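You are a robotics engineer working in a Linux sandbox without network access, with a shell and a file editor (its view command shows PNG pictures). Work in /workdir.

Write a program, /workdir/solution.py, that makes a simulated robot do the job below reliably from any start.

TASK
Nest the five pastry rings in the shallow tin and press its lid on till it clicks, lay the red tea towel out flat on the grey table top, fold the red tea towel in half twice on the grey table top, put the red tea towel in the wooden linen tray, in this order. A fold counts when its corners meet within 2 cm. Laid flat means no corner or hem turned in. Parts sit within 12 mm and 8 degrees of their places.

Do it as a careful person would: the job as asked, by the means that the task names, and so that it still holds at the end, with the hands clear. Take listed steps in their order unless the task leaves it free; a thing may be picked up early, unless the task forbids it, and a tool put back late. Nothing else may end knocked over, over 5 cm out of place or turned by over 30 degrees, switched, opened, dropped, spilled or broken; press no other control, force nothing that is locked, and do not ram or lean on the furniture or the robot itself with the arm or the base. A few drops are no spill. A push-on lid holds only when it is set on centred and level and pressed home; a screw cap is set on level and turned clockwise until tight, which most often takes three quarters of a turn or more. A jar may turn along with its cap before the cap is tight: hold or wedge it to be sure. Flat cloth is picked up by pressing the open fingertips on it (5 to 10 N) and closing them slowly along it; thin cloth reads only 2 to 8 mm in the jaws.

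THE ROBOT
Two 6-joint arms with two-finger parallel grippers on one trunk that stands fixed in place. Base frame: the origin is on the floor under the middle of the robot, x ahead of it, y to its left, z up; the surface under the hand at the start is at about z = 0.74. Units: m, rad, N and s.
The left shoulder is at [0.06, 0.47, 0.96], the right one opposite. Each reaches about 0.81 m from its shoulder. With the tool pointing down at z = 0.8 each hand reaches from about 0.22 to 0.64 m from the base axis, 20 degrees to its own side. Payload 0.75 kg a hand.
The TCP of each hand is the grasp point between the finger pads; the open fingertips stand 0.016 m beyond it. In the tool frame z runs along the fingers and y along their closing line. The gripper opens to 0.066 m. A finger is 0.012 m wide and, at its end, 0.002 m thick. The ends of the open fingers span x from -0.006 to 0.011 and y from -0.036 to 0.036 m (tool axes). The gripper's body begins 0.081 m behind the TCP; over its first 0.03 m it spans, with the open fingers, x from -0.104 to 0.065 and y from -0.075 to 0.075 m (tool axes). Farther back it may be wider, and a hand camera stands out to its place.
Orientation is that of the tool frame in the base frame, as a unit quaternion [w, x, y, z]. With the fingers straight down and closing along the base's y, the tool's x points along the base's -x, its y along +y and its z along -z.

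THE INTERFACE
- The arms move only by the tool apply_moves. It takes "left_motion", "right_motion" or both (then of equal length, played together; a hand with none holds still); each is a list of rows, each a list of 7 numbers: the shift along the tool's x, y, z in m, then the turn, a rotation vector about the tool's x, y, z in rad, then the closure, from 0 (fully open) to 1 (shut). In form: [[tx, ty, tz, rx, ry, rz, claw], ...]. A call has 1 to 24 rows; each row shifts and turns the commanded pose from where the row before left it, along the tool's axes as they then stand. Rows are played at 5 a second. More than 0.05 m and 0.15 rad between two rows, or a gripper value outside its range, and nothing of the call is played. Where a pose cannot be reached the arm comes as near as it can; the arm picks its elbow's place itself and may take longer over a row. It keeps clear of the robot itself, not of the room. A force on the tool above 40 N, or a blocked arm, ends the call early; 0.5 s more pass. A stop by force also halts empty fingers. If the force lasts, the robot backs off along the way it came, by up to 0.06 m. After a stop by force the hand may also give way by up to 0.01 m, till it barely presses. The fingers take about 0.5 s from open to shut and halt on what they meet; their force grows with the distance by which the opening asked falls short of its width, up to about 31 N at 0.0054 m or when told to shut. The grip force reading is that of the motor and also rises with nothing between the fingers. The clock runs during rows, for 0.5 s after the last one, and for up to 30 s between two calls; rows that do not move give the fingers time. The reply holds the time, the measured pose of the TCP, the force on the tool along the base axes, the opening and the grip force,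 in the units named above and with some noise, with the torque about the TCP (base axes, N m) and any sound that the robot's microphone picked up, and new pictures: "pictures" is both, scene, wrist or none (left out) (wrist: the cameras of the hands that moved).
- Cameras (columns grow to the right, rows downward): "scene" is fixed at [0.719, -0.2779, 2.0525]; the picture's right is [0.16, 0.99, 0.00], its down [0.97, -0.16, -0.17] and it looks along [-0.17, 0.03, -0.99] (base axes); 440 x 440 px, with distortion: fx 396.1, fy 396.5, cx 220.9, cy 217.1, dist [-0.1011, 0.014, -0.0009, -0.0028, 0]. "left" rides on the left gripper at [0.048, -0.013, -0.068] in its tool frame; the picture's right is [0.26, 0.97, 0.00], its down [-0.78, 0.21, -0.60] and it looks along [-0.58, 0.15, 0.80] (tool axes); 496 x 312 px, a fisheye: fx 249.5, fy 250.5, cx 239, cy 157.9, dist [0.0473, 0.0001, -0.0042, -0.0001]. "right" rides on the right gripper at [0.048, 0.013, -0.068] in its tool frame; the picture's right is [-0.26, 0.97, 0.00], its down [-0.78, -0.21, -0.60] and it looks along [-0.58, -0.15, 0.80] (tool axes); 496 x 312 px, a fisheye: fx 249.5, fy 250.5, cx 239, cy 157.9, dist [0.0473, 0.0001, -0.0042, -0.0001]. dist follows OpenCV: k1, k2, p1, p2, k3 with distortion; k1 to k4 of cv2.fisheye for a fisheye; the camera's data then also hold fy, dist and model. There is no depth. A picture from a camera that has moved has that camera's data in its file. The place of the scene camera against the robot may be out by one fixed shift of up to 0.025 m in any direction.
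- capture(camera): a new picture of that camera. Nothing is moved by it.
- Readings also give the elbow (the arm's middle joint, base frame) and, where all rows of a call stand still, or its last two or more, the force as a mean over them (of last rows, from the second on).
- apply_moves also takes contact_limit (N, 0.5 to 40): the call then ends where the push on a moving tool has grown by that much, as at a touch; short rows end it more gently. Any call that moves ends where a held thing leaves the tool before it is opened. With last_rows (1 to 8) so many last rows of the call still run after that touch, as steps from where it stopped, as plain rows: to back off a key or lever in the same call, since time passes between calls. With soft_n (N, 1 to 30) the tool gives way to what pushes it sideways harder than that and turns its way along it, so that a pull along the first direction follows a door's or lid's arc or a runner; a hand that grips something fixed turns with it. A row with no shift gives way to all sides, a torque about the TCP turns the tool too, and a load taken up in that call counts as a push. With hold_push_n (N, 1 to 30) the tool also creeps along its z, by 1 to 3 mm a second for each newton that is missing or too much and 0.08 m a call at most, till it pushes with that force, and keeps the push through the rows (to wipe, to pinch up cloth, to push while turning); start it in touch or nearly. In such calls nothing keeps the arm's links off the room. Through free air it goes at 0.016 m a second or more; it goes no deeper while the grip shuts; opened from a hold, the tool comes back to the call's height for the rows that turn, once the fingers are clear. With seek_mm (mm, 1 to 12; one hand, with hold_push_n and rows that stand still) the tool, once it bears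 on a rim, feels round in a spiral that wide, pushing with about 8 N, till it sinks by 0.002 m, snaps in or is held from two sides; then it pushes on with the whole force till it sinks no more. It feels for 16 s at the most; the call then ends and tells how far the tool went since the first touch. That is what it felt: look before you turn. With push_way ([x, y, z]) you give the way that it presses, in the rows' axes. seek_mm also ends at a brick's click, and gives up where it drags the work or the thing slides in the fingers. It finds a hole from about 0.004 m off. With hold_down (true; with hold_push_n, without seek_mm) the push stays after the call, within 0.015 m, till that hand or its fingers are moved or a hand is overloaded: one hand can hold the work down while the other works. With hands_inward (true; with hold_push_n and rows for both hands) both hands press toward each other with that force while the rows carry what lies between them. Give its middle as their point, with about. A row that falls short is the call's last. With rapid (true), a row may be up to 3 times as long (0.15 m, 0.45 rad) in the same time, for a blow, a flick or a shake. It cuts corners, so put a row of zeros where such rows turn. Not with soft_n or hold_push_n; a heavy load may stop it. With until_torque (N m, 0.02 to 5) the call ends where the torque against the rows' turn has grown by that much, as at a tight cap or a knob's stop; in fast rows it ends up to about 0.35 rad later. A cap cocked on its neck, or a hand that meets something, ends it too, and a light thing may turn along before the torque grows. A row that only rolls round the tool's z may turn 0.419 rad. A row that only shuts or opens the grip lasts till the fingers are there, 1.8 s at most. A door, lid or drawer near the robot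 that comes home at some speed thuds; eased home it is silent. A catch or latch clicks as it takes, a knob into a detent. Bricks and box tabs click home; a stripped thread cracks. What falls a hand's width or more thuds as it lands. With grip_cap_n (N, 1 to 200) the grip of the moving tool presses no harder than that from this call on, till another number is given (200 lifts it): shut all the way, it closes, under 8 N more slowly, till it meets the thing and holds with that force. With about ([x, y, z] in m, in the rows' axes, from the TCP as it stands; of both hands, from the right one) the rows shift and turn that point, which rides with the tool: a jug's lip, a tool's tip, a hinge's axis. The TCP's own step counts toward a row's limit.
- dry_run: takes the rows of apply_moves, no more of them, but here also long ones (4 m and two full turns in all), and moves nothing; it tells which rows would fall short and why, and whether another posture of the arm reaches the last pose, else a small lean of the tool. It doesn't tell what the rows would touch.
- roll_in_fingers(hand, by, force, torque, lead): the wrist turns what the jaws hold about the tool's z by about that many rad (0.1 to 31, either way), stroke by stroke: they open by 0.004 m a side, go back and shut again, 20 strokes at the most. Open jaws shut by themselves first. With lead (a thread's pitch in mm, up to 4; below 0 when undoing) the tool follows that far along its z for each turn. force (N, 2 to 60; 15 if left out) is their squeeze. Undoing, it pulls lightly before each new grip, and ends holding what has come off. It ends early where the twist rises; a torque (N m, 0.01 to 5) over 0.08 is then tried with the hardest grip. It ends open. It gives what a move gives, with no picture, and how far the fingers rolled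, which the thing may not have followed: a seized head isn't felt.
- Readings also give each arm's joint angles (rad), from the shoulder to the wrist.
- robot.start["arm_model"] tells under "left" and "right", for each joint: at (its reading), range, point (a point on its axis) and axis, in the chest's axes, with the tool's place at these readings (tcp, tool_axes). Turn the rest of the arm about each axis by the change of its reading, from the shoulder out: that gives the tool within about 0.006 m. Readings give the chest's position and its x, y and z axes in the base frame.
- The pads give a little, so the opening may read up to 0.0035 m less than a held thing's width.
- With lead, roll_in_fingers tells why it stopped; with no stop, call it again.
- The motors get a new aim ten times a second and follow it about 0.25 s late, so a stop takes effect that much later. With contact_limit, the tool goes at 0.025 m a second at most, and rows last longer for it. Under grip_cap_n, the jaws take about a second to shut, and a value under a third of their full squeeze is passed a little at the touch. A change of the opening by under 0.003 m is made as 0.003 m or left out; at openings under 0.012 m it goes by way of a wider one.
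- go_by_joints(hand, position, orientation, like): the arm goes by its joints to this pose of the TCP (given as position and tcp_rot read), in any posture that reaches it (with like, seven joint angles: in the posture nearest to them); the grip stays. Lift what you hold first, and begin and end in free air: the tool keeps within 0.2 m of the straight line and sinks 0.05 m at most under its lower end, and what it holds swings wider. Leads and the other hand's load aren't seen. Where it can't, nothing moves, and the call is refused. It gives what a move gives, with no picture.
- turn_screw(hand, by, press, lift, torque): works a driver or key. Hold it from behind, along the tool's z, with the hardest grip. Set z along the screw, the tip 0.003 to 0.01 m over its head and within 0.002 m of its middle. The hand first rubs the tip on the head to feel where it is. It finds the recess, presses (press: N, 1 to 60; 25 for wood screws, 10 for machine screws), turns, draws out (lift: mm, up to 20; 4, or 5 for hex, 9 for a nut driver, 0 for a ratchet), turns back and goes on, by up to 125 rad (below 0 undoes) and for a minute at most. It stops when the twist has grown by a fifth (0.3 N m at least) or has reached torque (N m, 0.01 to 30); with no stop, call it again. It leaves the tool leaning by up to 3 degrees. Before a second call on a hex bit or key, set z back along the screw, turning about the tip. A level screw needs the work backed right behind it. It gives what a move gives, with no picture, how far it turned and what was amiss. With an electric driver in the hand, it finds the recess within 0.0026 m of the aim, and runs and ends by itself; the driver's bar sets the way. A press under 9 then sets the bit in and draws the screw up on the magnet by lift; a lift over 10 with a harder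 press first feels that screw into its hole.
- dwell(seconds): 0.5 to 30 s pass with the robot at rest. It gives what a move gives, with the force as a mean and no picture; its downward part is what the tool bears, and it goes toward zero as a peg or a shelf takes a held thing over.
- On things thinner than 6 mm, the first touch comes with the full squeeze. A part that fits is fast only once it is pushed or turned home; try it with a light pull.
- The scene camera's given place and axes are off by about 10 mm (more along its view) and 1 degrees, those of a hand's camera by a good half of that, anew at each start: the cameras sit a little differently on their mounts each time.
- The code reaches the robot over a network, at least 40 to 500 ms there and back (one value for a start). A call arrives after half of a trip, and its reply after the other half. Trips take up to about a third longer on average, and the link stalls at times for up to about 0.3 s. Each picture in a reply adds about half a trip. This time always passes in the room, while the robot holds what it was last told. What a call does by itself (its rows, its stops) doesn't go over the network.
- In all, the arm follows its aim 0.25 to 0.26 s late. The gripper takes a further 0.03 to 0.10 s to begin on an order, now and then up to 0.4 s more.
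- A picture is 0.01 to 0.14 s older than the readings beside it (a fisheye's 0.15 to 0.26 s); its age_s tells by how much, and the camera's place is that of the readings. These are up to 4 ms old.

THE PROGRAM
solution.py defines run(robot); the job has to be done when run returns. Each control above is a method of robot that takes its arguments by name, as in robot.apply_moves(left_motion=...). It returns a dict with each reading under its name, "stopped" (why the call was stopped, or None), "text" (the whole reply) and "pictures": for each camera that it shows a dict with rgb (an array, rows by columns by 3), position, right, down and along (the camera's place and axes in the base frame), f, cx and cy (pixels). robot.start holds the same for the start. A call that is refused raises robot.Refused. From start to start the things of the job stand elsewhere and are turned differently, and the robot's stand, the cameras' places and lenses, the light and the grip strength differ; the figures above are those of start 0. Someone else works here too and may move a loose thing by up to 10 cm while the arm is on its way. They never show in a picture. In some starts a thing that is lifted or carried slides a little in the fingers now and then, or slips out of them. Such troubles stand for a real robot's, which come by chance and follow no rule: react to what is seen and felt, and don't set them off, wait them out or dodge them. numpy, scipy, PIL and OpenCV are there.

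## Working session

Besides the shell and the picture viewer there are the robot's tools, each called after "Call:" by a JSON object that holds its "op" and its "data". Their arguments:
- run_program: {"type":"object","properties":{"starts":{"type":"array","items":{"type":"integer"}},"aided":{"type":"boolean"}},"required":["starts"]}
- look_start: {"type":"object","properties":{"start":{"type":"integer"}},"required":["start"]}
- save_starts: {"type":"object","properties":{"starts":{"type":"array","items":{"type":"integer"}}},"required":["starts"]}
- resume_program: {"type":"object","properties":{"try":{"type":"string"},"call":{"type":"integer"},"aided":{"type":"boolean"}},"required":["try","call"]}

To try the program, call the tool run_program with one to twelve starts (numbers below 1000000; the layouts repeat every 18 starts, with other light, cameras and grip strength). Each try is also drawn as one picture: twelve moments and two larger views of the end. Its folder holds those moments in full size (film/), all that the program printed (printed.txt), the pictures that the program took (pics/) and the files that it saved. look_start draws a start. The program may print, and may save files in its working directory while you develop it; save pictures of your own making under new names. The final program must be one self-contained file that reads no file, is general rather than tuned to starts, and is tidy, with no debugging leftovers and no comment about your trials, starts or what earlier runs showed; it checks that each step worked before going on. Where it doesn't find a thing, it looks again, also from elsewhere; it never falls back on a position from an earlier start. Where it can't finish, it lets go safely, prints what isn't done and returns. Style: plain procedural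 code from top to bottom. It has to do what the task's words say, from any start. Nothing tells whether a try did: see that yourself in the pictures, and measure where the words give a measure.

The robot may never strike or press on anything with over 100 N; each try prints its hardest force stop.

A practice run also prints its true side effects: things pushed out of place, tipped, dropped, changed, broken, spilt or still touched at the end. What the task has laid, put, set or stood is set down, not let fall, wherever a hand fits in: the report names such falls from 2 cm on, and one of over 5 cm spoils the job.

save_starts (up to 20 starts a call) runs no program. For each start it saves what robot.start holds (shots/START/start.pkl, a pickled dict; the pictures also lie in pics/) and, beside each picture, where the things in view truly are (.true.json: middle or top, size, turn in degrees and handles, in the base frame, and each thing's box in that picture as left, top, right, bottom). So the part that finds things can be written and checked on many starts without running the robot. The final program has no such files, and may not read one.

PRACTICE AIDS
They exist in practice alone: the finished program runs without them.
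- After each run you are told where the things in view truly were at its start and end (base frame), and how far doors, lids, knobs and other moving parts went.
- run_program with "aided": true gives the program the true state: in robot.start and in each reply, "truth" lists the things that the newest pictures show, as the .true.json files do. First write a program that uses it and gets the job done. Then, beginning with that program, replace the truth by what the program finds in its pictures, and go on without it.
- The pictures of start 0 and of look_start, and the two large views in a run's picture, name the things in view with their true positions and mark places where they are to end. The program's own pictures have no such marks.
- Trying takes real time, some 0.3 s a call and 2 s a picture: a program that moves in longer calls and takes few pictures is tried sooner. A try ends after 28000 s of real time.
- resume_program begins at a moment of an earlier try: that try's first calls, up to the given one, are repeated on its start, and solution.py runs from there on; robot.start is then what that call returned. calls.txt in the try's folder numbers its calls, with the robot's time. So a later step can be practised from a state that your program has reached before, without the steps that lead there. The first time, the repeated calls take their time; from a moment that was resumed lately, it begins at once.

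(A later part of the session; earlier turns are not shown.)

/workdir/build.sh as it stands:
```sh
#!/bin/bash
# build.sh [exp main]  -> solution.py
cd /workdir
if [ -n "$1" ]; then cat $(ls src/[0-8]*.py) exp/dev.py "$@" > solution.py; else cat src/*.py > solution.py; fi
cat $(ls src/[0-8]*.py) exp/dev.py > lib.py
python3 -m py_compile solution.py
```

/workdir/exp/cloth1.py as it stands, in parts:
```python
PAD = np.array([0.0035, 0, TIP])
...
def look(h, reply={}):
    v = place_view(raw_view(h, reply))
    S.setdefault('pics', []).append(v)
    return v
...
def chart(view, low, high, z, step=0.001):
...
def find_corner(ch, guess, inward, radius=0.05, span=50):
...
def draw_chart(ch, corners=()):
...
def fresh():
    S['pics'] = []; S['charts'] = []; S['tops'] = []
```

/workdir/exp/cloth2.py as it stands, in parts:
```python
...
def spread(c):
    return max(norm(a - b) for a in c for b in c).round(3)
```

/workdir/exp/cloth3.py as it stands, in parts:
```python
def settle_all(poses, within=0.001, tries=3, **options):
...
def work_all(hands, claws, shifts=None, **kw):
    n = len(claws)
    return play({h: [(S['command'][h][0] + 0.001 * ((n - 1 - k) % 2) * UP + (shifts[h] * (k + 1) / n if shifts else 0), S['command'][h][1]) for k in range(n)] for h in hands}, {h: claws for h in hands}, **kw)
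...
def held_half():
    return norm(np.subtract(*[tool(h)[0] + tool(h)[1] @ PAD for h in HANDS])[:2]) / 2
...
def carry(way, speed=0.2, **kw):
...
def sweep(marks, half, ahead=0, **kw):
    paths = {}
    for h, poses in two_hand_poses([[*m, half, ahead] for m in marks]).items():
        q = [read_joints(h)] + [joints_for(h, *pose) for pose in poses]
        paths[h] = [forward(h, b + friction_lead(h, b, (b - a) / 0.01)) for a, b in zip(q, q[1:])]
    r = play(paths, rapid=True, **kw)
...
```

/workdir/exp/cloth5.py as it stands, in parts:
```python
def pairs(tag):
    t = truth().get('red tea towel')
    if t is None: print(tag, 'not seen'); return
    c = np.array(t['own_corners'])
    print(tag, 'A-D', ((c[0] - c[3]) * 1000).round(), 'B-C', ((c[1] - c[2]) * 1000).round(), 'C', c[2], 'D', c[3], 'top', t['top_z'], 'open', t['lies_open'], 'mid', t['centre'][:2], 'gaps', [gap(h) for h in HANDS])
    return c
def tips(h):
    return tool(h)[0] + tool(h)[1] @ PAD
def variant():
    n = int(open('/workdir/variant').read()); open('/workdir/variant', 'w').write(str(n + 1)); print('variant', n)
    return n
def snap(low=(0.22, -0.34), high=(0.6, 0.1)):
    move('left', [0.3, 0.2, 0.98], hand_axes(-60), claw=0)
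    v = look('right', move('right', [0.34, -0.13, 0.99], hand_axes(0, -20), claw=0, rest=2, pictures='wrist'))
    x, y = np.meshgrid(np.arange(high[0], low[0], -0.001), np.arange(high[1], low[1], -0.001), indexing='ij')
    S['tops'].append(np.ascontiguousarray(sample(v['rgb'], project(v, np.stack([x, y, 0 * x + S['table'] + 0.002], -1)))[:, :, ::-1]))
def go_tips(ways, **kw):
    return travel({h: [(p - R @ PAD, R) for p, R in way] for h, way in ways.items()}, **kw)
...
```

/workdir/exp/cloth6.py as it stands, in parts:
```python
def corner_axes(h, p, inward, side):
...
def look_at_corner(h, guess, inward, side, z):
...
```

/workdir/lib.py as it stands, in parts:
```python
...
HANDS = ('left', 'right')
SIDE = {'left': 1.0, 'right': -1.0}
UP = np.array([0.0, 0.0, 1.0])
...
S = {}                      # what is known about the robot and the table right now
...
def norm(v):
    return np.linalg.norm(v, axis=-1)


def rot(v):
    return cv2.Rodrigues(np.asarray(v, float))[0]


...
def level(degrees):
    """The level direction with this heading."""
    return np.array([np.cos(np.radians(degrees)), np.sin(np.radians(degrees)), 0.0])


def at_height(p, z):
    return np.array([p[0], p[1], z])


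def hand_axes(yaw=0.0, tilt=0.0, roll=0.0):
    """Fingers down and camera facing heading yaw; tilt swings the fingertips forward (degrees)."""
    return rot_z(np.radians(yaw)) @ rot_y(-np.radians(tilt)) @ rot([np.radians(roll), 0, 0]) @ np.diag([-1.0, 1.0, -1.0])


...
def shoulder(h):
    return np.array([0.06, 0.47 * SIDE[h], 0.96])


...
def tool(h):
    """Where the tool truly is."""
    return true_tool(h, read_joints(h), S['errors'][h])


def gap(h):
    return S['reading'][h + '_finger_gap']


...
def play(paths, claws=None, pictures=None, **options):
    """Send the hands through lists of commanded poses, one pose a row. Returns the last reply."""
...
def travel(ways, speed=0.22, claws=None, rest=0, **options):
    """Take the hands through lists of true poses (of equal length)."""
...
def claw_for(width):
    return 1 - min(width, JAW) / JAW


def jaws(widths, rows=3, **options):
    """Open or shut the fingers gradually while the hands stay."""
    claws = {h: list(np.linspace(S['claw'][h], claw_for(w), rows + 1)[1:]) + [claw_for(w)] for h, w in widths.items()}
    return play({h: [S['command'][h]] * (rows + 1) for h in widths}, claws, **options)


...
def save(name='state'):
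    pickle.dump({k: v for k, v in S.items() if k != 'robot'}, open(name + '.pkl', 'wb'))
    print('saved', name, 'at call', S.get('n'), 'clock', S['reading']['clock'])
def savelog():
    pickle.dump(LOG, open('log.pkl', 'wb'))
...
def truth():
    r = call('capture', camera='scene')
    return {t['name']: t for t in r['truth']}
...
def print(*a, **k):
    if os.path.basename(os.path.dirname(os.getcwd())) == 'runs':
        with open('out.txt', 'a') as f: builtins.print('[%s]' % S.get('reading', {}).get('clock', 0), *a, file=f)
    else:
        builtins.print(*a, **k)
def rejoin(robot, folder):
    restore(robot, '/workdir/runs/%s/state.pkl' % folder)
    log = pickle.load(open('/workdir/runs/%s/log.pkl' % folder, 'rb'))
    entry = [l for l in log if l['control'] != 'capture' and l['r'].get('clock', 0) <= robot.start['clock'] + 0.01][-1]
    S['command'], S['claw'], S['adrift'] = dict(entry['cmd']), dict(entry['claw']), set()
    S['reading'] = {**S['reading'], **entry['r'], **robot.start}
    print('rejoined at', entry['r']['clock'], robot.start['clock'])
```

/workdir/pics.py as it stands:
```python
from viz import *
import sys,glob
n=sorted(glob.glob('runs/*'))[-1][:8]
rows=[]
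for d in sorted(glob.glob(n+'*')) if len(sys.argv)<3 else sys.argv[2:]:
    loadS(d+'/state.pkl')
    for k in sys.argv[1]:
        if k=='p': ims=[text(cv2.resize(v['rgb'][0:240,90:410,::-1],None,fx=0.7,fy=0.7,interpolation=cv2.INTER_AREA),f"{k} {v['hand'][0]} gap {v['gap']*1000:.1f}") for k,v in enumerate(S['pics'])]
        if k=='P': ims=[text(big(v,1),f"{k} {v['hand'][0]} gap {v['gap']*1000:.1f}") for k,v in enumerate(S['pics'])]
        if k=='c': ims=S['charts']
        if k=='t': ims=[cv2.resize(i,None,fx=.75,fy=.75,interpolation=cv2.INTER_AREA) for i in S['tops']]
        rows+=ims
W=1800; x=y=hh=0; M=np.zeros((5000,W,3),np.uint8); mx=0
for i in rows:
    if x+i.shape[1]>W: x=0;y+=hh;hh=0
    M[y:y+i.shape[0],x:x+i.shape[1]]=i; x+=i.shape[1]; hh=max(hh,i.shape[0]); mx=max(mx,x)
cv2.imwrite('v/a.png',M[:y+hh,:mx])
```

View /workdir/v/a.png

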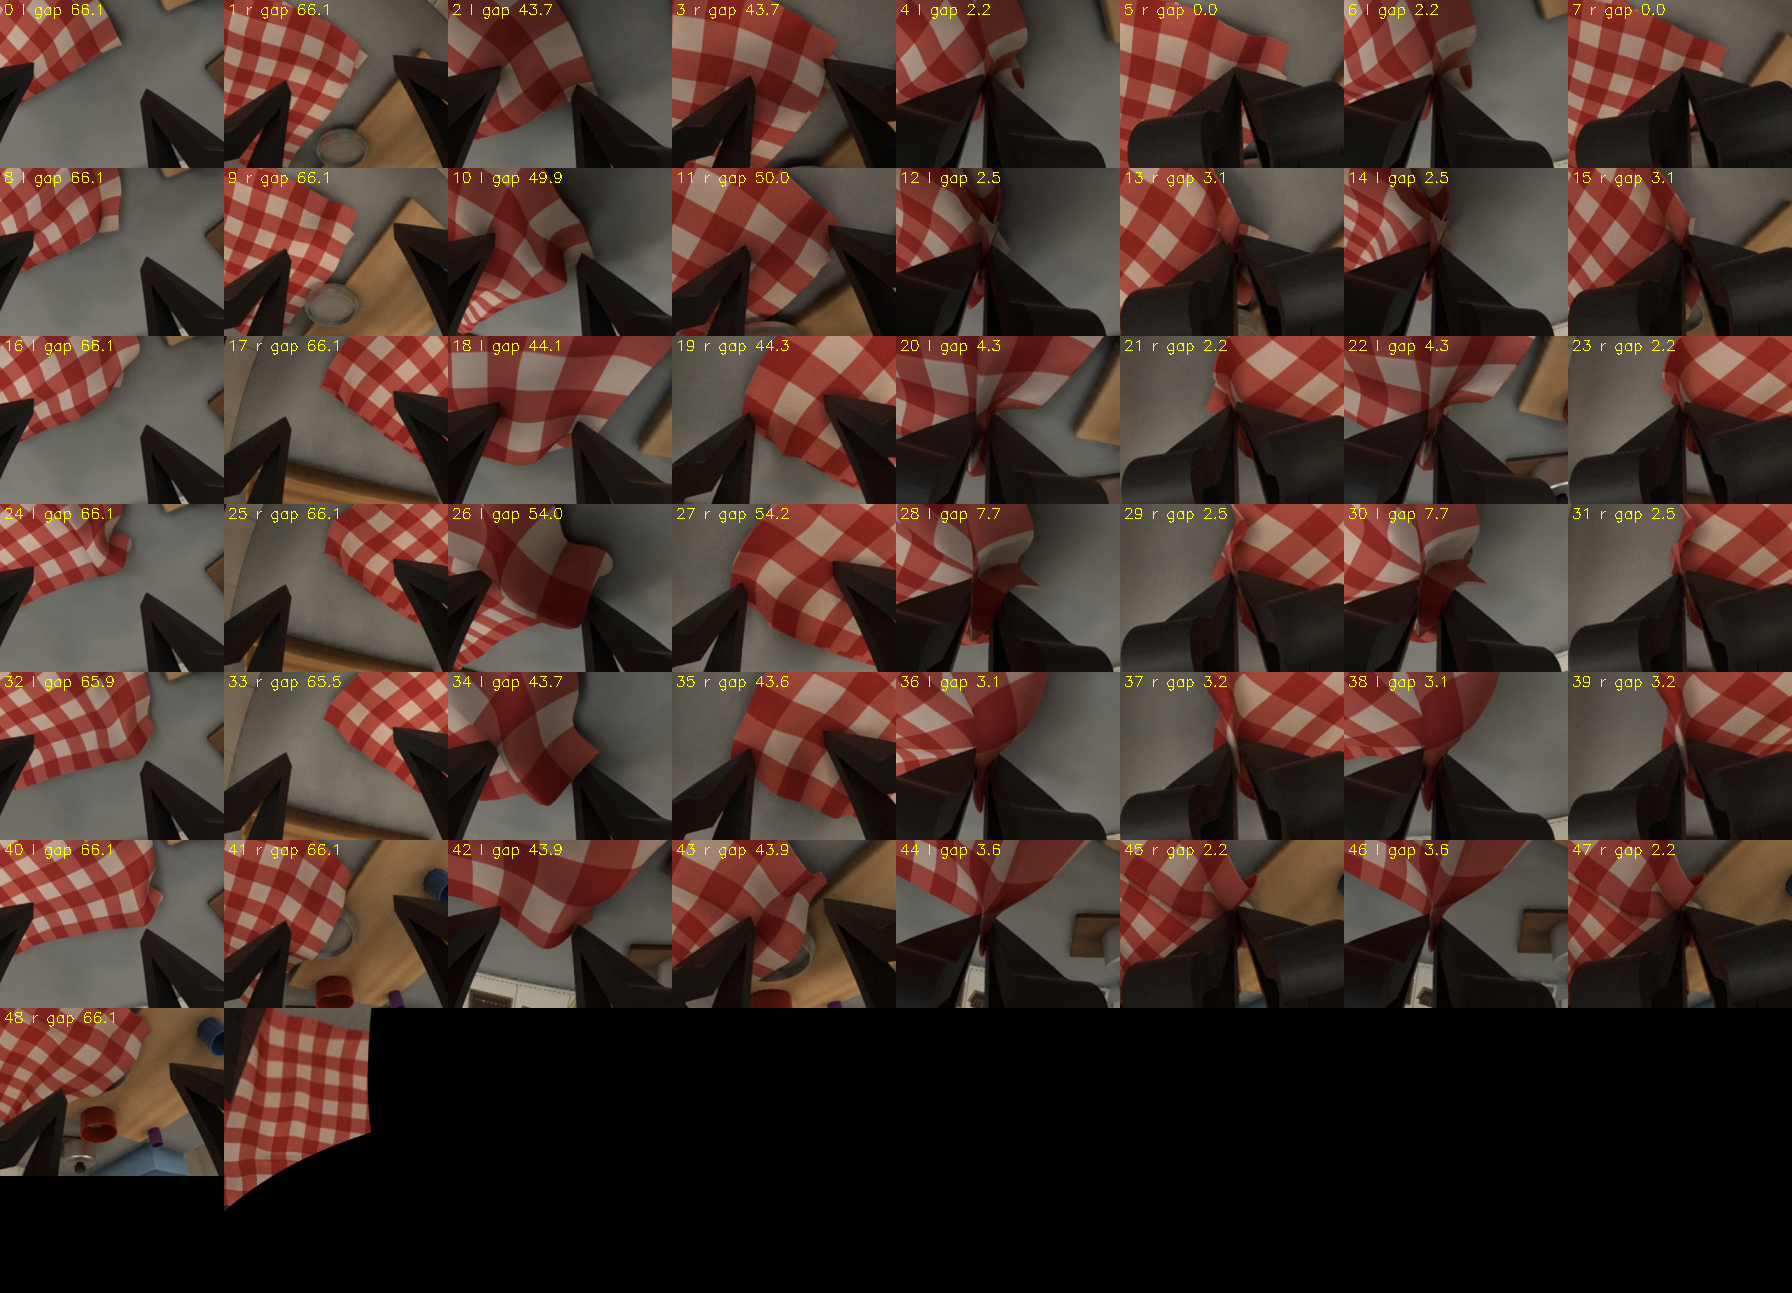

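```bash
cd /workdir
cat > exp/cloth7.py <<'E'
def finger_heights(h, inward):
    P, R = tool(h)
    across = R[:, 1] * np.sign(R[:, 1] @ inward) * (gap(h) / 2 + 0.001)
    return (P + R @ PAD - across)[2], (P + R @ PAD + across)[2]     # outer, inner
def press_all(poses, force):
    aims = {h: p + 0.002 * UP for h, (p, R) in poses.items()}; todo = list(aims)
    for _ in range(8):
        travel({h: [(aims[h], poses[h][1])] for h in todo}, speed=0.07)
        for h in list(todo):
            missing = force + 3.5 - S['reading'][h + '_contact_force'][2]
            give = 0.0002 + 0.003 * norm((aims[h] - shoulder(h))[:2]) ** 2
            if missing < 1.5 or h in S['adrift']: todo.remove(h)
            else: aims[h] = aims[h] - UP * min(missing * give, 0.008)
        if not todo: break
    return aims
def rock(inward, angles):
    # turn the commanded poses about the fingertips; a positive angle lowers the outer finger
    paths = {}
    for h, a in angles.items():
        p, R = S['command'][h]
        Q = rot(a * np.cross(inward[h], UP)) @ R
        paths[h] = [(p + R @ PAD - Q @ PAD, Q)]
    play(paths)
def gather(grips, width=0.044, force=8, favour=0.0001, follow=1.0):
    # grips: hand -> (place of the middle between the fingertips, axes, inward direction)
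    poses = {h: (p - R @ PAD, R) for h, (p, R, d) in grips.items()}
    inward = {h: g[2] for h, g in grips.items()}
    travel({h: [(p + 0.06 * UP, R)] for h, (p, R) in poses.items()}, claws={h: claw_for(width) for h in poses})
    settle_all({h: (p + 0.02 * UP, R) for h, (p, R) in poses.items()}, within=0.0015, tries=2)
    press_all(poses, force)
    first = {h: np.subtract(*finger_heights(h, inward[h])) for h in grips}
    rock(inward, {h: 0.06 for h in grips}); outer = {h: finger_heights(h, inward[h]) for h in grips}
    rock(inward, {h: -0.12 for h in grips}); inner = {h: finger_heights(h, inward[h]) for h in grips}
    want = {h: outer[h][0] - inner[h][1] - favour for h in grips}
    for k in range(4):
        miss = {h: (np.subtract(*finger_heights(h, inward[h])) - want[h]) / (gap(h) + 0.002) for h in grips}
        miss = {h: m for h, m in miss.items() if abs(m) > 0.004}
        if not miss: break
        rock(inward, miss)
    for h in grips:
        print('rock', h, 'first %.2f want %.2f got %.2f' % (1000 * first[h], 1000 * want[h], 1000 * np.subtract(*finger_heights(h, inward[h]))), np.round(outer[h], 4), np.round(inner[h], 4), k, 'off', ((tips(h) - grips[h][0]) * 1000).round(1), S['reading'][h + '_contact_force'], S['reading'][h + '_ft_torque'])
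        look(h)
    start = {h: tips(h) + inward[h] * gap(h) / 2 for h in grips}
    steps = list(np.linspace(width, 0.012, 9)[1:]) + [0.006, 0.003, 0.003]
    base = dict(S['command'])
    play({h: [(base[h][0] + 0.001 * (k % 2) * UP + follow * inward[h] * (width - w) / 2, base[h][1]) for k, w in enumerate(steps)] for h in grips}, {h: [claw_for(w) for w in steps[:8]] + [1, 1, 1] for h in grips})
    for h in grips: print('shut', h, gap(h), S['reading'][h + '_grip_force'], 'inner finger moved', ((tips(h) + inward[h] * gap(h) / 2 - start[h]) @ inward[h] * 1000).round(1))
    for _ in range(3):
        weak = [h for h in poses if S['reading'][h + '_grip_force'] < 14 or gap(h) > 0.008]
        if not weak: break
        work_all(weak, [claw_for(max(0.0035, max(gap(h) for h in weak) + 0.0005))] * 2)
        work_all(weak, [1, 1])
    here = {h: tips(h) for h in grips}
    go_tips({h: [(here[h] + 0.04 * UP, grips[h][1])] for h in grips}, speed=0.08, rest=1)
    return here
E
cat > exp/e31.py <<'E'
def run(robot):
    rejoin(robot, '047_start7'); fresh(); n = variant()
    z = S['table'] = 0.742; y = -0.12
    travel({'left': [(np.array([0.3, 0.05, 0.9]), hand_axes(0))], 'right': [(np.array([0.3, -0.28, 0.9]), hand_axes(0))]})
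    for width, inset, diagonal in [((0.048, -0.004, 1), (0.048, -0.004, 1)), ((0.044, -0.005, 0), (0.044, -0.005, 0))][n]:
        t = truth()['red tea towel']; c = np.array(t['own_corners'])
        grips = {}
        for h, k in (('left', 3), ('right', 2)):
            corner, a, b, score = look_at_corner(h, at_height(c[k], z), -45 * SIDE[h], 90 * SIDE[h], z + 0.003)
            if h == 'right': a, b = b, a
            d = (a + b) / 2 if diagonal else a
            p = at_height(corner, z + 0.003) + (inset + width / 2) * level(d) + (0 if diagonal else 0.016 * level(b))
            grips[h] = (p, corner_axes(h, p, d, 90 * SIDE[h]), level(d))
        here = gather(grips, width)
        c = np.array(truth()['red tea towel']['own_corners']); look('left'); look('right')
        print('RESULT', width, inset, diagonal, [gap(h) for h in HANDS], [((c[k] - tips(h)) * 1000).round() for k, h in ((0, 'left'), (3, 'left'), (1, 'right'), (2, 'right'))])
        go_tips({h: [(here[h] - 0.015 * d + 0.02 * UP, R)] for h, (p, R, d) in grips.items()}, speed=0.08, rest=1)
        jaws({h: 0.05 for h in HANDS}, rows=3)
        go_tips({h: [(p + 0.1 * UP, R)] for h, (p, R, d) in grips.items()}, speed=0.12)
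        c = pairs('RESULT   released')
    snap(); save(); savelog()
E
echo 0 > variant; ./build.sh exp/cloth[1-7].py exp/view.py exp/e31.py
```

```text
(no output)
```

Call:
{"op": "resume_program", "data": {"try": "047_start7", "call": 159, "aided": true}}

```text
start 7: the program ran to its end; ended at 394 s after 55 calls; force stops 0; side effects: none; picture: runs/050_start7/film.png
truly, at the start (base frame, m): shallow tin middle [0.401, 0.094, 0.759], turned -3.0 degrees; purple pastry ring middle [0.465, 0.269, 0.767], turned 14.0 degrees; blue pastry ring middle [0.29, 0.167, 0.767], turned -96.0 degrees; green pastry ring middle [0.25, 0.262, 0.767], turned -18.0 degrees; yellow pastry ring middle [0.323, 0.269, 0.767], turned -131.0 degrees; red pastry ring middle [0.487, 0.156, 0.767], turned 73.0 degrees; deep tin lid middle [0.595, 0.187, 0.775], turned 37.0 degrees; red tea towel middle [0.437, -0.121, 0.757], its own corners [[0.315, -0.047, 0.77], [0.35, -0.241, 0.741], [0.578, -0.209, 0.755], [0.561, -0.054, 0.741]], 25% lying open; grey table top top [0.598, -0.123, 0.74], turned -90.0 degrees; linen tray top [0.422, -0.475, 0.746], turned -81.0 degrees; pastry board middle [0.378, 0.187, 0.746], turned -90.0 degrees; wooden coaster middle [0.614, 0.172, 0.744], turned -68.0 degrees; wooden linen tray middle [0.422, -0.475, 0.757], turned -81.0 degrees; blue washing tub middle [0.632, 0.391, 0.772], turned -90.0 degrees
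truly, at the end (base frame, m): shallow tin middle [0.401, 0.094, 0.759], turned -3.0 degrees; purple pastry ring middle [0.465, 0.269, 0.767], turned 14.0 degrees; blue pastry ring middle [0.29, 0.167, 0.767], turned -96.0 degrees; green pastry ring middle [0.25, 0.262, 0.767], turned -18.0 degrees; yellow pastry ring middle [0.323, 0.269, 0.767], turned -131.0 degrees; red pastry ring middle [0.487, 0.156, 0.767], turned 73.0 degrees; deep tin lid middle [0.595, 0.187, 0.775], turned 37.0 degrees; red tea towel middle [0.372, -0.129, 0.742], its own corners [[0.237, 0.041, 0.741], [0.276, -0.277, 0.743], [0.268, -0.3, 0.741], [0.256, 0.044, 0.745]], 51% lying open; grey table top top [0.598, -0.123, 0.74], turned -90.0 degrees; linen tray top [0.422, -0.475, 0.746], turned -81.0 degrees; pastry board middle [0.378, 0.187, 0.746], turned -90.0 degrees; wooden coaster middle [0.614, 0.172, 0.744], turned -68.0 degrees; wooden linen tray middle [0.422, -0.475, 0.757], turned -81.0 degrees; blue washing tub middle [0.632, 0.391, 0.772], turned -90.0 degrees
```

Call:
{"op": "resume_program", "data": {"try": "047_start7", "call": 159, "aided": true}}

```text
start 7: the program ran to its end; ended at 401 s after 54 calls; force stops 0; side effects: none; picture: runs/051_start7/film.png
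truly, at the start (base frame, m): shallow tin middle [0.401, 0.094, 0.759], turned -3.0 degrees; purple pastry ring middle [0.465, 0.269, 0.767], turned 14.0 degrees; blue pastry ring middle [0.29, 0.167, 0.767], turned -96.0 degrees; green pastry ring middle [0.25, 0.262, 0.767], turned -18.0 degrees; yellow pastry ring middle [0.323, 0.269, 0.767], turned -131.0 degrees; red pastry ring middle [0.487, 0.156, 0.767], turned 73.0 degrees; deep tin lid middle [0.595, 0.187, 0.775], turned 37.0 degrees; red tea towel middle [0.437, -0.121, 0.757], its own corners [[0.315, -0.047, 0.77], [0.35, -0.241, 0.741], [0.578, -0.209, 0.755], [0.561, -0.054, 0.741]], 25% lying open; grey table top top [0.598, -0.123, 0.74], turned -90.0 degrees; linen tray top [0.422, -0.475, 0.746], turned -81.0 degrees; pastry board middle [0.378, 0.187, 0.746], turned -90.0 degrees; wooden coaster middle [0.614, 0.172, 0.744], turned -68.0 degrees; wooden linen tray middle [0.422, -0.475, 0.757], turned -81.0 degrees; blue washing tub middle [0.632, 0.391, 0.772], turned -90.0 degrees
truly, at the end (base frame, m): shallow tin middle [0.401, 0.094, 0.759], turned -3.0 degrees; purple pastry ring middle [0.465, 0.269, 0.767], turned 14.0 degrees; blue pastry ring middle [0.29, 0.167, 0.767], turned -96.0 degrees; green pastry ring middle [0.25, 0.262, 0.767], turned -18.0 degrees; yellow pastry ring middle [0.323, 0.269, 0.767], turned -131.0 degrees; red pastry ring middle [0.487, 0.156, 0.767], turned 73.0 degrees; deep tin lid middle [0.595, 0.187, 0.775], turned 37.0 degrees; red tea towel middle [0.383, -0.13, 0.743], its own corners [[0.253, 0.036, 0.747], [0.279, -0.294, 0.754], [0.266, -0.297, 0.748], [0.274, 0.043, 0.749]], 49% lying open; grey table top top [0.598, -0.123, 0.74],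 turned -90.0 degrees; linen tray top [0.422, -0.475, 0.746], turned -81.0 degrees; pastry board middle [0.378, 0.187, 0.746], turned -90.0 degrees; wooden coaster middle [0.614, 0.172, 0.744], turned -68.0 degrees; wooden linen tray middle [0.422, -0.475, 0.757], turned -81.0 degrees; blue washing tub middle [0.632, 0.391, 0.772], turned -90.0 degrees
```

```bash
cd /workdir; for d in runs/05[01]_start7; do grep -E "RESULT|rock|shut|short" $d/out.txt | cut -c1-220; done; python3 pics.py pt runs/05[01]_start7
```

```text
[331.6] rock left first -0.93 want -2.54 got -2.70 [0.7424 0.7462] [0.7463 0.7448] 3 off [ 2.2 -2.7 -1.1] [0.2, 2.1, 7.2] [0.1, 0.08, -0.05]
[331.6] rock right first -0.66 want -2.16 got -2.26 [0.7426 0.7464] [0.746  0.7446] 3 off [ 3.7  4.6 -1.4] [2.9, 1.6, 5.3] [0.0, 0.03, -0.07]
[335.9] shut left 0.0032 4.2 inner finger moved -4.3
[335.9] shut right 0.004 6.2 inner finger moved -5.1
[340.9] RESULT 0.048 -0.004 1 [0.0025, 0.0027] [array([-17., -23.,  16.]), array([-5., -6.,  8.]), array([-6., -4., -2.]), array([-6., -6., -4.])]
[348.9] RESULT   released A-D [-17.  -7.   2.] B-C [11. 15.  2.] C [ 0.274 -0.297  0.741] D [0.272 0.047 0.745] top 0.759 open 0.51 mid [0.384, -0.128] gaps [0.0504, 0.0497]
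[368.2] rock left first -0.95 want -2.67 got -2.67 [0.742  0.7461] [0.7461 0.7446] 2 off [ 3.3 -4.1 -1.7] [3.2, -5.1, 10.5] [0.34, 0.31, -0.02]
[368.2] rock right first -0.98 want -2.25 got -2.38 [0.7424 0.7463] [0.7458 0.7445] 2 off [ 3.3  4.2 -1.4] [3.4, 2.3, 10.3] [-0.2, 0.14, -0.04]
[372.4] shut left 0.0036 6.1 inner finger moved -6.1
[372.4] shut right 0.0032 4.9 inner finger moved -6.2
[377.6] RESULT 0.048 -0.004 1 [0.0025, 0.0027] [array([-3., -5.,  3.]), array([ 4.,  6., 16.]), array([-14.,   3.,   1.]), array([-10.,  -1.,  -3.])]
[385.6] RESULT   released A-D [-19.  -3.  -4.] B-C [ 8. 23.  2.] C [ 0.268 -0.3    0.741] D [0.256 0.044 0.745] top 0.76 open 0.51 mid [0.372, -0.129] gaps [0.0504, 0.0497]
[332.6] rock left first -1.58 want -2.19 got -2.32 [0.7426 0.7466] [0.7455 0.7446] 2 off [ 3.  -5.3 -1.5] [2.8, -5.1, 12.7] [0.34, 0.17, 0.05]
[332.6] rock right first -0.79 want -2.38 got -2.41 [0.7426 0.7458] [0.7465 0.7449] 2 off [ 2.6  2.1 -1.2] [0.2, 1.2, 10.2] [0.07, -0.05, -0.04]
[336.8] shut left 0.0088 15.7 inner finger moved -3.5
[336.8] shut right 0.0032 25.1 inner finger moved -6.5
[342.8] RESULT 0.044 -0.005 0 [0.0025, 0.0031] [array([-24.,  -1.,  12.]), array([-9., -3., -5.]), array([-8., -3., 14.]), array([-20.,  -6.,   6.])]
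[350.9] RESULT   released A-D [-16.  -5.   3.] B-C [12.  3.  7.] C [ 0.271 -0.299  0.747] D [0.273 0.038 0.75 ] top 0.772 open 0.49 mid [0.387, -0.131] gaps [0.0497, 0.05]
[375.4] rock left first -1.74 want -2.23 got -2.20 [0.7423 0.7464] [0.745  0.7445] 2 off [ 3.3 -5.8 -1.7] [2.2, -4.2, 12.8] [-0.05, 0.05, -0.05]
[375.4] rock right first -0.68 want -2.49 got -2.47 [0.7426 0.7454] [0.7466 0.745 ] 2 off [ 1.9  2.1 -1.2] [0.7, 2.8, 8.3] [0.06, -0.16, -0.04]
[379.7] shut left 0.0023 25.5 inner finger moved -5.1
[379.7] shut right 0.0076 13.8 inner finger moved -4.7
[385.1] RESULT 0.044 -0.005 0 [0.0023, 0.0032] [array([-14.,  -4.,  17.]), array([15.,  0.,  7.]), array([-9., -3., 15.]), array([-23.,  -8.,  11.])]
[393.1] RESULT   released A-D [-21.  -7.  -2.] B-C [13.  3.  6.] C [ 0.266 -0.297  0.748] D [0.274 0.043 0.749] top 0.775 open 0.49 mid [0.383, -0.13] gaps [0.0502, 0.05]
```

View /workdir/v/a.png

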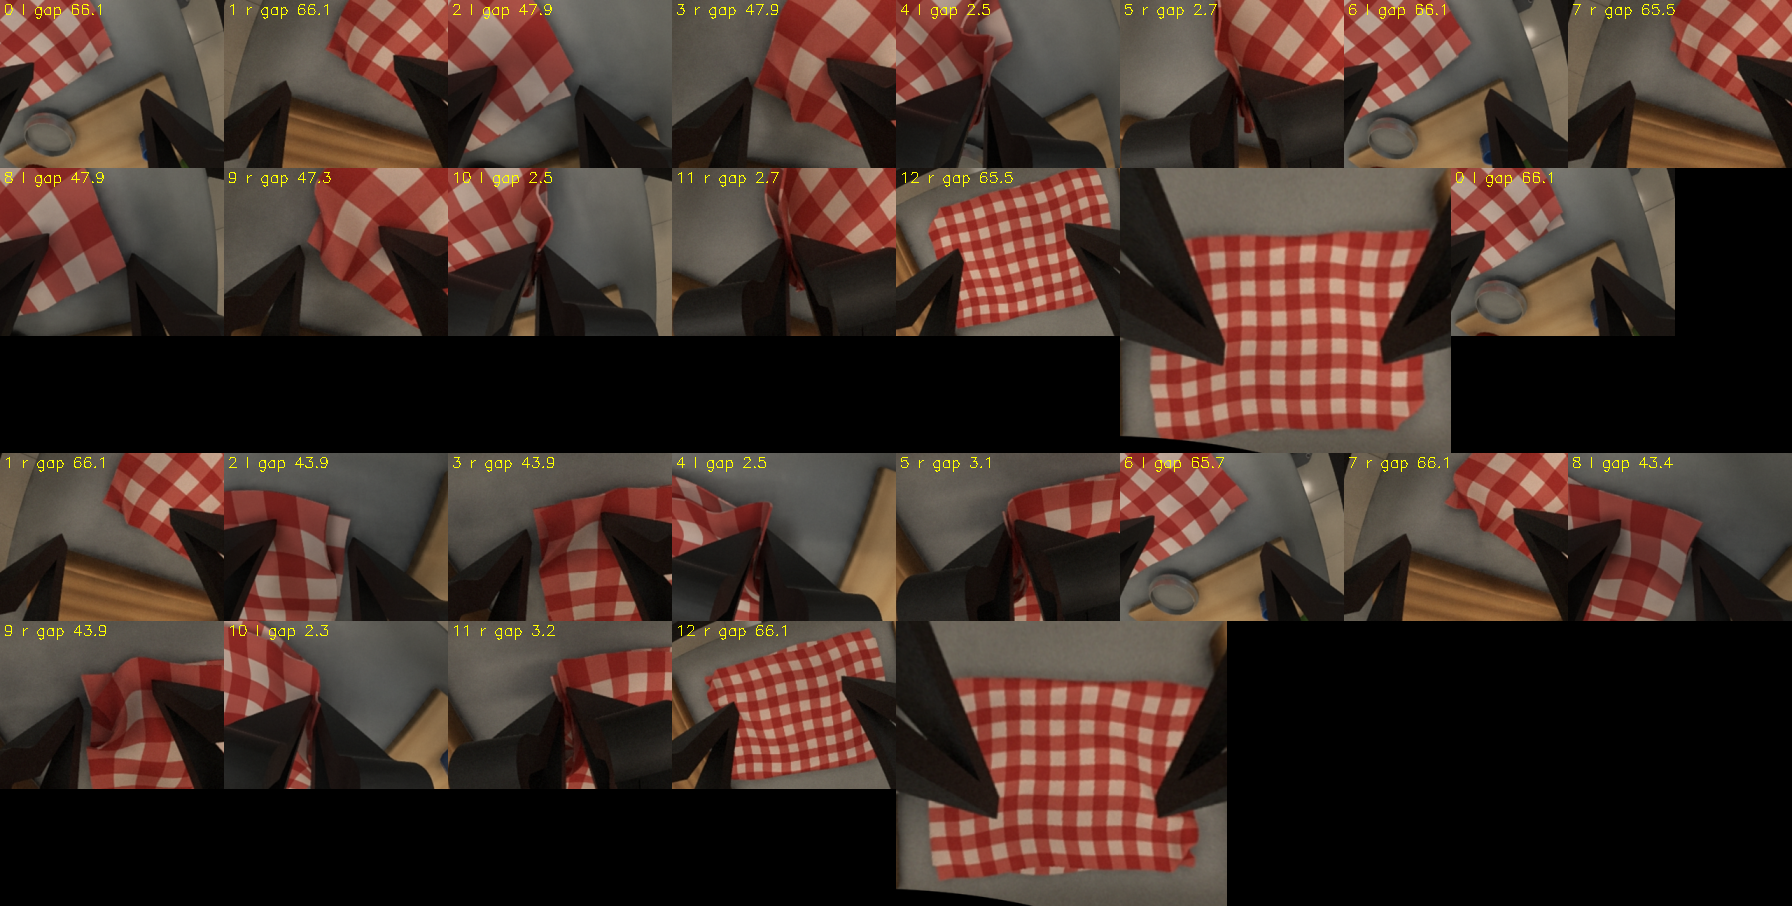

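```bash
cd /workdir
cat > exp/e32.py <<'E'
def run(robot):
    rejoin(robot, '047_start7'); fresh(); n = variant()
    z = S['table'] = 0.742; y = -0.12
    width, inset = 0.048, (0.003, -0.004)[n]
    t = truth()['red tea towel']; c = np.array(t['own_corners'])
    travel({'left': [(np.array([0.48, 0.1, 0.9]), hand_axes(-45))], 'right': [(np.array([0.28, -0.05, 0.9]), hand_axes(-45))]})
    grips = {}
    for h, guess, inward, side in (('left', np.array([0.52, 0.05, z]), -135, 90), ('right', at_height(c[0], z), -45, -90)):
        corner, a, b, score = look_at_corner(h, guess, inward, side, z + (0.008 if h == 'left' else 0.003))
        d = (a + b) / 2
        p = at_height(corner, z + 0.003) + (inset + width / 2) * level(d)
        grips[h] = (p, corner_axes(h, p, d, side), level(d))
    S['facing'] = {'left': 45, 'right': -45}
    gather(grips, width, follow=1.25); look('left'); look('right')
    c = pairs('pinched'); print(c[0] - tips('right'), c[3] - tips('right'))
    half = held_half(); print(half)
    if min(gap(h) for h in HANDS) < 0.001: save(); savelog(); return
    half = 0.099
    m = (tips('left') + tips('right')) / 2
    carry([((m[0], -0.02, z + 0.15), half, -90), ((m[0], -0.05, z + 0.36), half, -80), ((0.33, y, z + 0.36), half, 0), ((0.27, y, z + 0.34), half, 0), ((0.27, y, z + 0.33), half, 0)], rest=10)
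    c = pairs('hang'); print(c); look('left'); look('right'); save('hang')
    sweep([(0.27 + d, y, z + u) for d, u in ((0.02, .326), (0.05, .31), (0.08, .285), (.12, .248), (.16, .206), (.19, .175), (.205, .165), (.21, .16))], half, 0)
    c = pairs('half laid'); print(c)
    x = c[1:3, 0].mean(); y = c[1:3, 1].mean() + 0.003 + 0.12
    carry([((x + 0.14, y, z + 0.14), half, 0), ((x + 0.08, y, z + 0.09), half, 0)], speed=0.15, rest=1)
    c = pairs('near'); look('left'); look('right'); save('near')
    guess = tips('left') + [-0.08, 0.025, -0.09]
    ch = chart(S['pics'][-2], guess - 0.11, guess + 0.11, z + 0.006); k = find_corner(ch, guess, -45); draw_chart(ch, [k]); print('left bottom corner', k)
    guess = tips('right') + [-0.08, -0.025, -0.09]
    ch = chart(S['pics'][-1], guess - 0.11, guess + 0.11, z + 0.003); k2 = find_corner(ch, guess, 45); draw_chart(ch, [k2]); print('right bottom corner', k2, c[1:3])
    goal = {'right': at_height(c[1:3].mean(0), 0.767) + [0.031, 0.029, 0]}
    goal['left'] = goal['right'] + [k[0][0] + 0.025 - goal['right'][0], 2 * half, 0.002]
    R = {h: hand_axes(S['facing'][h]) for h in HANDS}
    go_tips({h: [(goal[h] + [0.008, 0, 0.025], R[h]), (goal[h], R[h])] for h in HANDS}, speed=0.08, rest=1)
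    c = pairs('over'); print(c); look('left'); look('right')
    jaws({h: 0.05 for h in HANDS}, rows=3)
    travel({h: [(tool(h)[0] + 0.08 * UP, tool(h)[1])] for h in HANDS}, speed=0.12)
    c = pairs('fold 2'); print(c, spread(c)); look('left'); look('right'); snap()
    save(); savelog()
E
echo 0 > variant; ./build.sh exp/cloth[1-7].py exp/view.py exp/e32.py
```

```text
(no output)
```

Call:
{"op": "resume_program", "data": {"try": "047_start7", "call": 159, "aided": true}}

```text
start 7: the program ran to its end; ended at 334 s after 19 calls; force stops 0; side effects: none; picture: runs/052_start7/film.png
truly, at the start (base frame, m): shallow tin middle [0.401, 0.094, 0.759], turned -3.0 degrees; purple pastry ring middle [0.465, 0.269, 0.767], turned 14.0 degrees; blue pastry ring middle [0.29, 0.167, 0.767], turned -96.0 degrees; green pastry ring middle [0.25, 0.262, 0.767], turned -18.0 degrees; yellow pastry ring middle [0.323, 0.269, 0.767], turned -131.0 degrees; red pastry ring middle [0.487, 0.156, 0.767], turned 73.0 degrees; deep tin lid middle [0.595, 0.187, 0.775], turned 37.0 degrees; red tea towel middle [0.437, -0.121, 0.757], its own corners [[0.315, -0.047, 0.77], [0.35, -0.241, 0.741], [0.578, -0.209, 0.755], [0.561, -0.054, 0.741]], 25% lying open; grey table top top [0.598, -0.123, 0.74], turned -90.0 degrees; linen tray top [0.422, -0.475, 0.746], turned -81.0 degrees; pastry board middle [0.378, 0.187, 0.746], turned -90.0 degrees; wooden coaster middle [0.614, 0.172, 0.744], turned -68.0 degrees; wooden linen tray middle [0.422, -0.475, 0.757], turned -81.0 degrees; blue washing tub middle [0.632, 0.391, 0.772], turned -90.0 degrees
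truly, at the end (base frame, m): shallow tin middle [0.401, 0.094, 0.759], turned -3.0 degrees; purple pastry ring middle [0.465, 0.269, 0.767], turned 14.0 degrees; blue pastry ring middle [0.29, 0.167, 0.767], turned -96.0 degrees; green pastry ring middle [0.25, 0.262, 0.767], turned -18.0 degrees; yellow pastry ring middle [0.323, 0.269, 0.767], turned -131.0 degrees; red pastry ring middle [0.487, 0.156, 0.767], turned 73.0 degrees; deep tin lid middle [0.595, 0.187, 0.775], turned 37.0 degrees; red tea towel middle [0.397, -0.129, 0.742], its own corners [[0.277, 0.04, 0.743], [0.28, -0.297, 0.743], [0.278, -0.301, 0.741], [0.28, 0.051, 0.744]], 52% lying open; grey table top top [0.598, -0.123, 0.74], turned -90.0 degrees; linen tray top [0.422, -0.475, 0.746], turned -81.0 degrees; wooden coaster middle [0.614, 0.172, 0.744], turned -68.0 degrees; pastry board middle [0.378, 0.187, 0.746], turned -90.0 degrees; candle leaflet middle [0.887, 0.107, 0.873], turned -90.0 degrees; blue washing tub middle [0.632, 0.391, 0.772], turned -90.0 degrees
```

Call:
{"op": "resume_program", "data": {"try": "047_start7", "call": 159, "aided": true}}

```text
start 7: the program ran to its end; ended at 334 s after 19 calls; force stops 0; side effects: none; picture: runs/053_start7/film.png
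truly, at the start (base frame, m): shallow tin middle [0.401, 0.094, 0.759], turned -3.0 degrees; purple pastry ring middle [0.465, 0.269, 0.767], turned 14.0 degrees; blue pastry ring middle [0.29, 0.167, 0.767], turned -96.0 degrees; green pastry ring middle [0.25, 0.262, 0.767], turned -18.0 degrees; yellow pastry ring middle [0.323, 0.269, 0.767], turned -131.0 degrees; red pastry ring middle [0.487, 0.156, 0.767], turned 73.0 degrees; deep tin lid middle [0.595, 0.187, 0.775], turned 37.0 degrees; red tea towel middle [0.437, -0.121, 0.757], its own corners [[0.315, -0.047, 0.77], [0.35, -0.241, 0.741], [0.578, -0.209, 0.755], [0.561, -0.054, 0.741]], 25% lying open; grey table top top [0.598, -0.123, 0.74], turned -90.0 degrees; linen tray top [0.422, -0.475, 0.746], turned -81.0 degrees; pastry board middle [0.378, 0.187, 0.746], turned -90.0 degrees; wooden coaster middle [0.614, 0.172, 0.744], turned -68.0 degrees; wooden linen tray middle [0.422, -0.475, 0.757], turned -81.0 degrees; blue washing tub middle [0.632, 0.391, 0.772], turned -90.0 degrees
truly, at the end (base frame, m): shallow tin middle [0.401, 0.094, 0.759], turned -3.0 degrees; purple pastry ring middle [0.465, 0.269, 0.767], turned 14.0 degrees; blue pastry ring middle [0.29, 0.167, 0.767], turned -96.0 degrees; green pastry ring middle [0.25, 0.262, 0.767], turned -18.0 degrees; yellow pastry ring middle [0.323, 0.269, 0.767], turned -131.0 degrees; red pastry ring middle [0.487, 0.156, 0.767], turned 73.0 degrees; deep tin lid middle [0.595, 0.187, 0.775], turned 37.0 degrees; red tea towel middle [0.397, -0.129, 0.742], its own corners [[0.277, 0.04, 0.743], [0.28, -0.297, 0.743], [0.278, -0.301, 0.741], [0.28, 0.051, 0.744]], 52% lying open; grey table top top [0.598, -0.123, 0.74], turned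 -90.0 degrees; linen tray top [0.422, -0.475, 0.746], turned -81.0 degrees; wooden coaster middle [0.614, 0.172, 0.744], turned -68.0 degrees; pastry board middle [0.378, 0.187, 0.746], turned -90.0 degrees; candle leaflet middle [0.887, 0.107, 0.873], turned -90.0 degrees; blue washing tub middle [0.632, 0.391, 0.772], turned -90.0 degrees
```

```bash
cd /workdir; for d in runs/05[23]_start7; do grep -vE "slack|saved|carried|corner" $d/out.txt | cut -c1-200; done; python3 pics.py pct runs/05[23]_start7
```

```text
[307.2] rejoined at 307.2 307.2
[307.2] variant 0
[316.3] a move fell short: out of reach
[317.9] a move fell short: out of reach
[319.0] a move fell short: out of reach
[320.1] a move fell short: out of reach
[321.3] a move fell short: out of reach
[325.9] rock left first -0.17 want 1.22 got 1.06 [0.8021 0.8053] [0.8034 0.8008] 2 off [-4.5  2.1 57.8] [-3.0, 2.4, -4.0] [-0.09, -0.07, 0.08]
[325.9] rock right first 0.67 want 10.79 got 10.74 [0.8293 0.8293] [0.8231 0.8184] 2 off [ -1.7 -17.6  75. ] [6.9, 12.2, -3.2] [-0.16, 0.02, -0.07]
[330.1] shut left 0.0 19.1 inner finger moved -1.2
[330.1] shut right 0.0 19.1 inner finger moved 4.8
[331.7] a move fell short: out of reach
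[331.7] pinched A-D [ -3. -11.  -1.] B-C [2. 4. 2.] C [ 0.278 -0.301  0.741] D [0.28  0.051 0.744] top 0.761 open 0.52 mid [0.397, -0.129] gaps [0.0, 0.0]
[331.7] [-0.0359  0.0596 -0.08  ] [-0.0329  0.0706 -0.079 ]
[331.7] 0.09092969288142401
[307.2] rejoined at 307.2 307.2
[307.2] variant 1
[316.5] a move fell short: out of reach
[318.1] a move fell short: out of reach
[319.2] a move fell short: out of reach
[320.3] a move fell short: out of reach
[321.4] a move fell short: out of reach
[325.9] rock left first 0.02 want 0.55 got 0.47 [0.8011 0.8041] [0.803  0.8004] 2 off [-5.8 -1.1 57.2] [14.3, -15.9, -2.7] [0.11, 0.05, 0.04]
[325.9] rock right first 0.43 want 11.27 got 11.17 [0.8298 0.8297] [0.8232 0.8185] 2 off [  2.8 -22.4  75.6] [6.6, 11.2, -2.6] [-0.19, 0.03, -0.05]
[330.1] shut left 0.0 19.4 inner finger moved -1.3
[330.1] shut right 0.0 19.2 inner finger moved 4.3
[331.9] a move fell short: out of reach
[331.9] pinched A-D [ -3. -11.  -1.] B-C [2. 4. 2.] C [ 0.278 -0.301  0.741] D [0.28  0.051 0.744] top 0.761 open 0.52 mid [0.397, -0.129] gaps [0.0, 0.0]
[331.9] [-0.0344  0.0587 -0.0819] [-0.0314  0.0697 -0.0809]
[331.9] 0.0947764147929469
```

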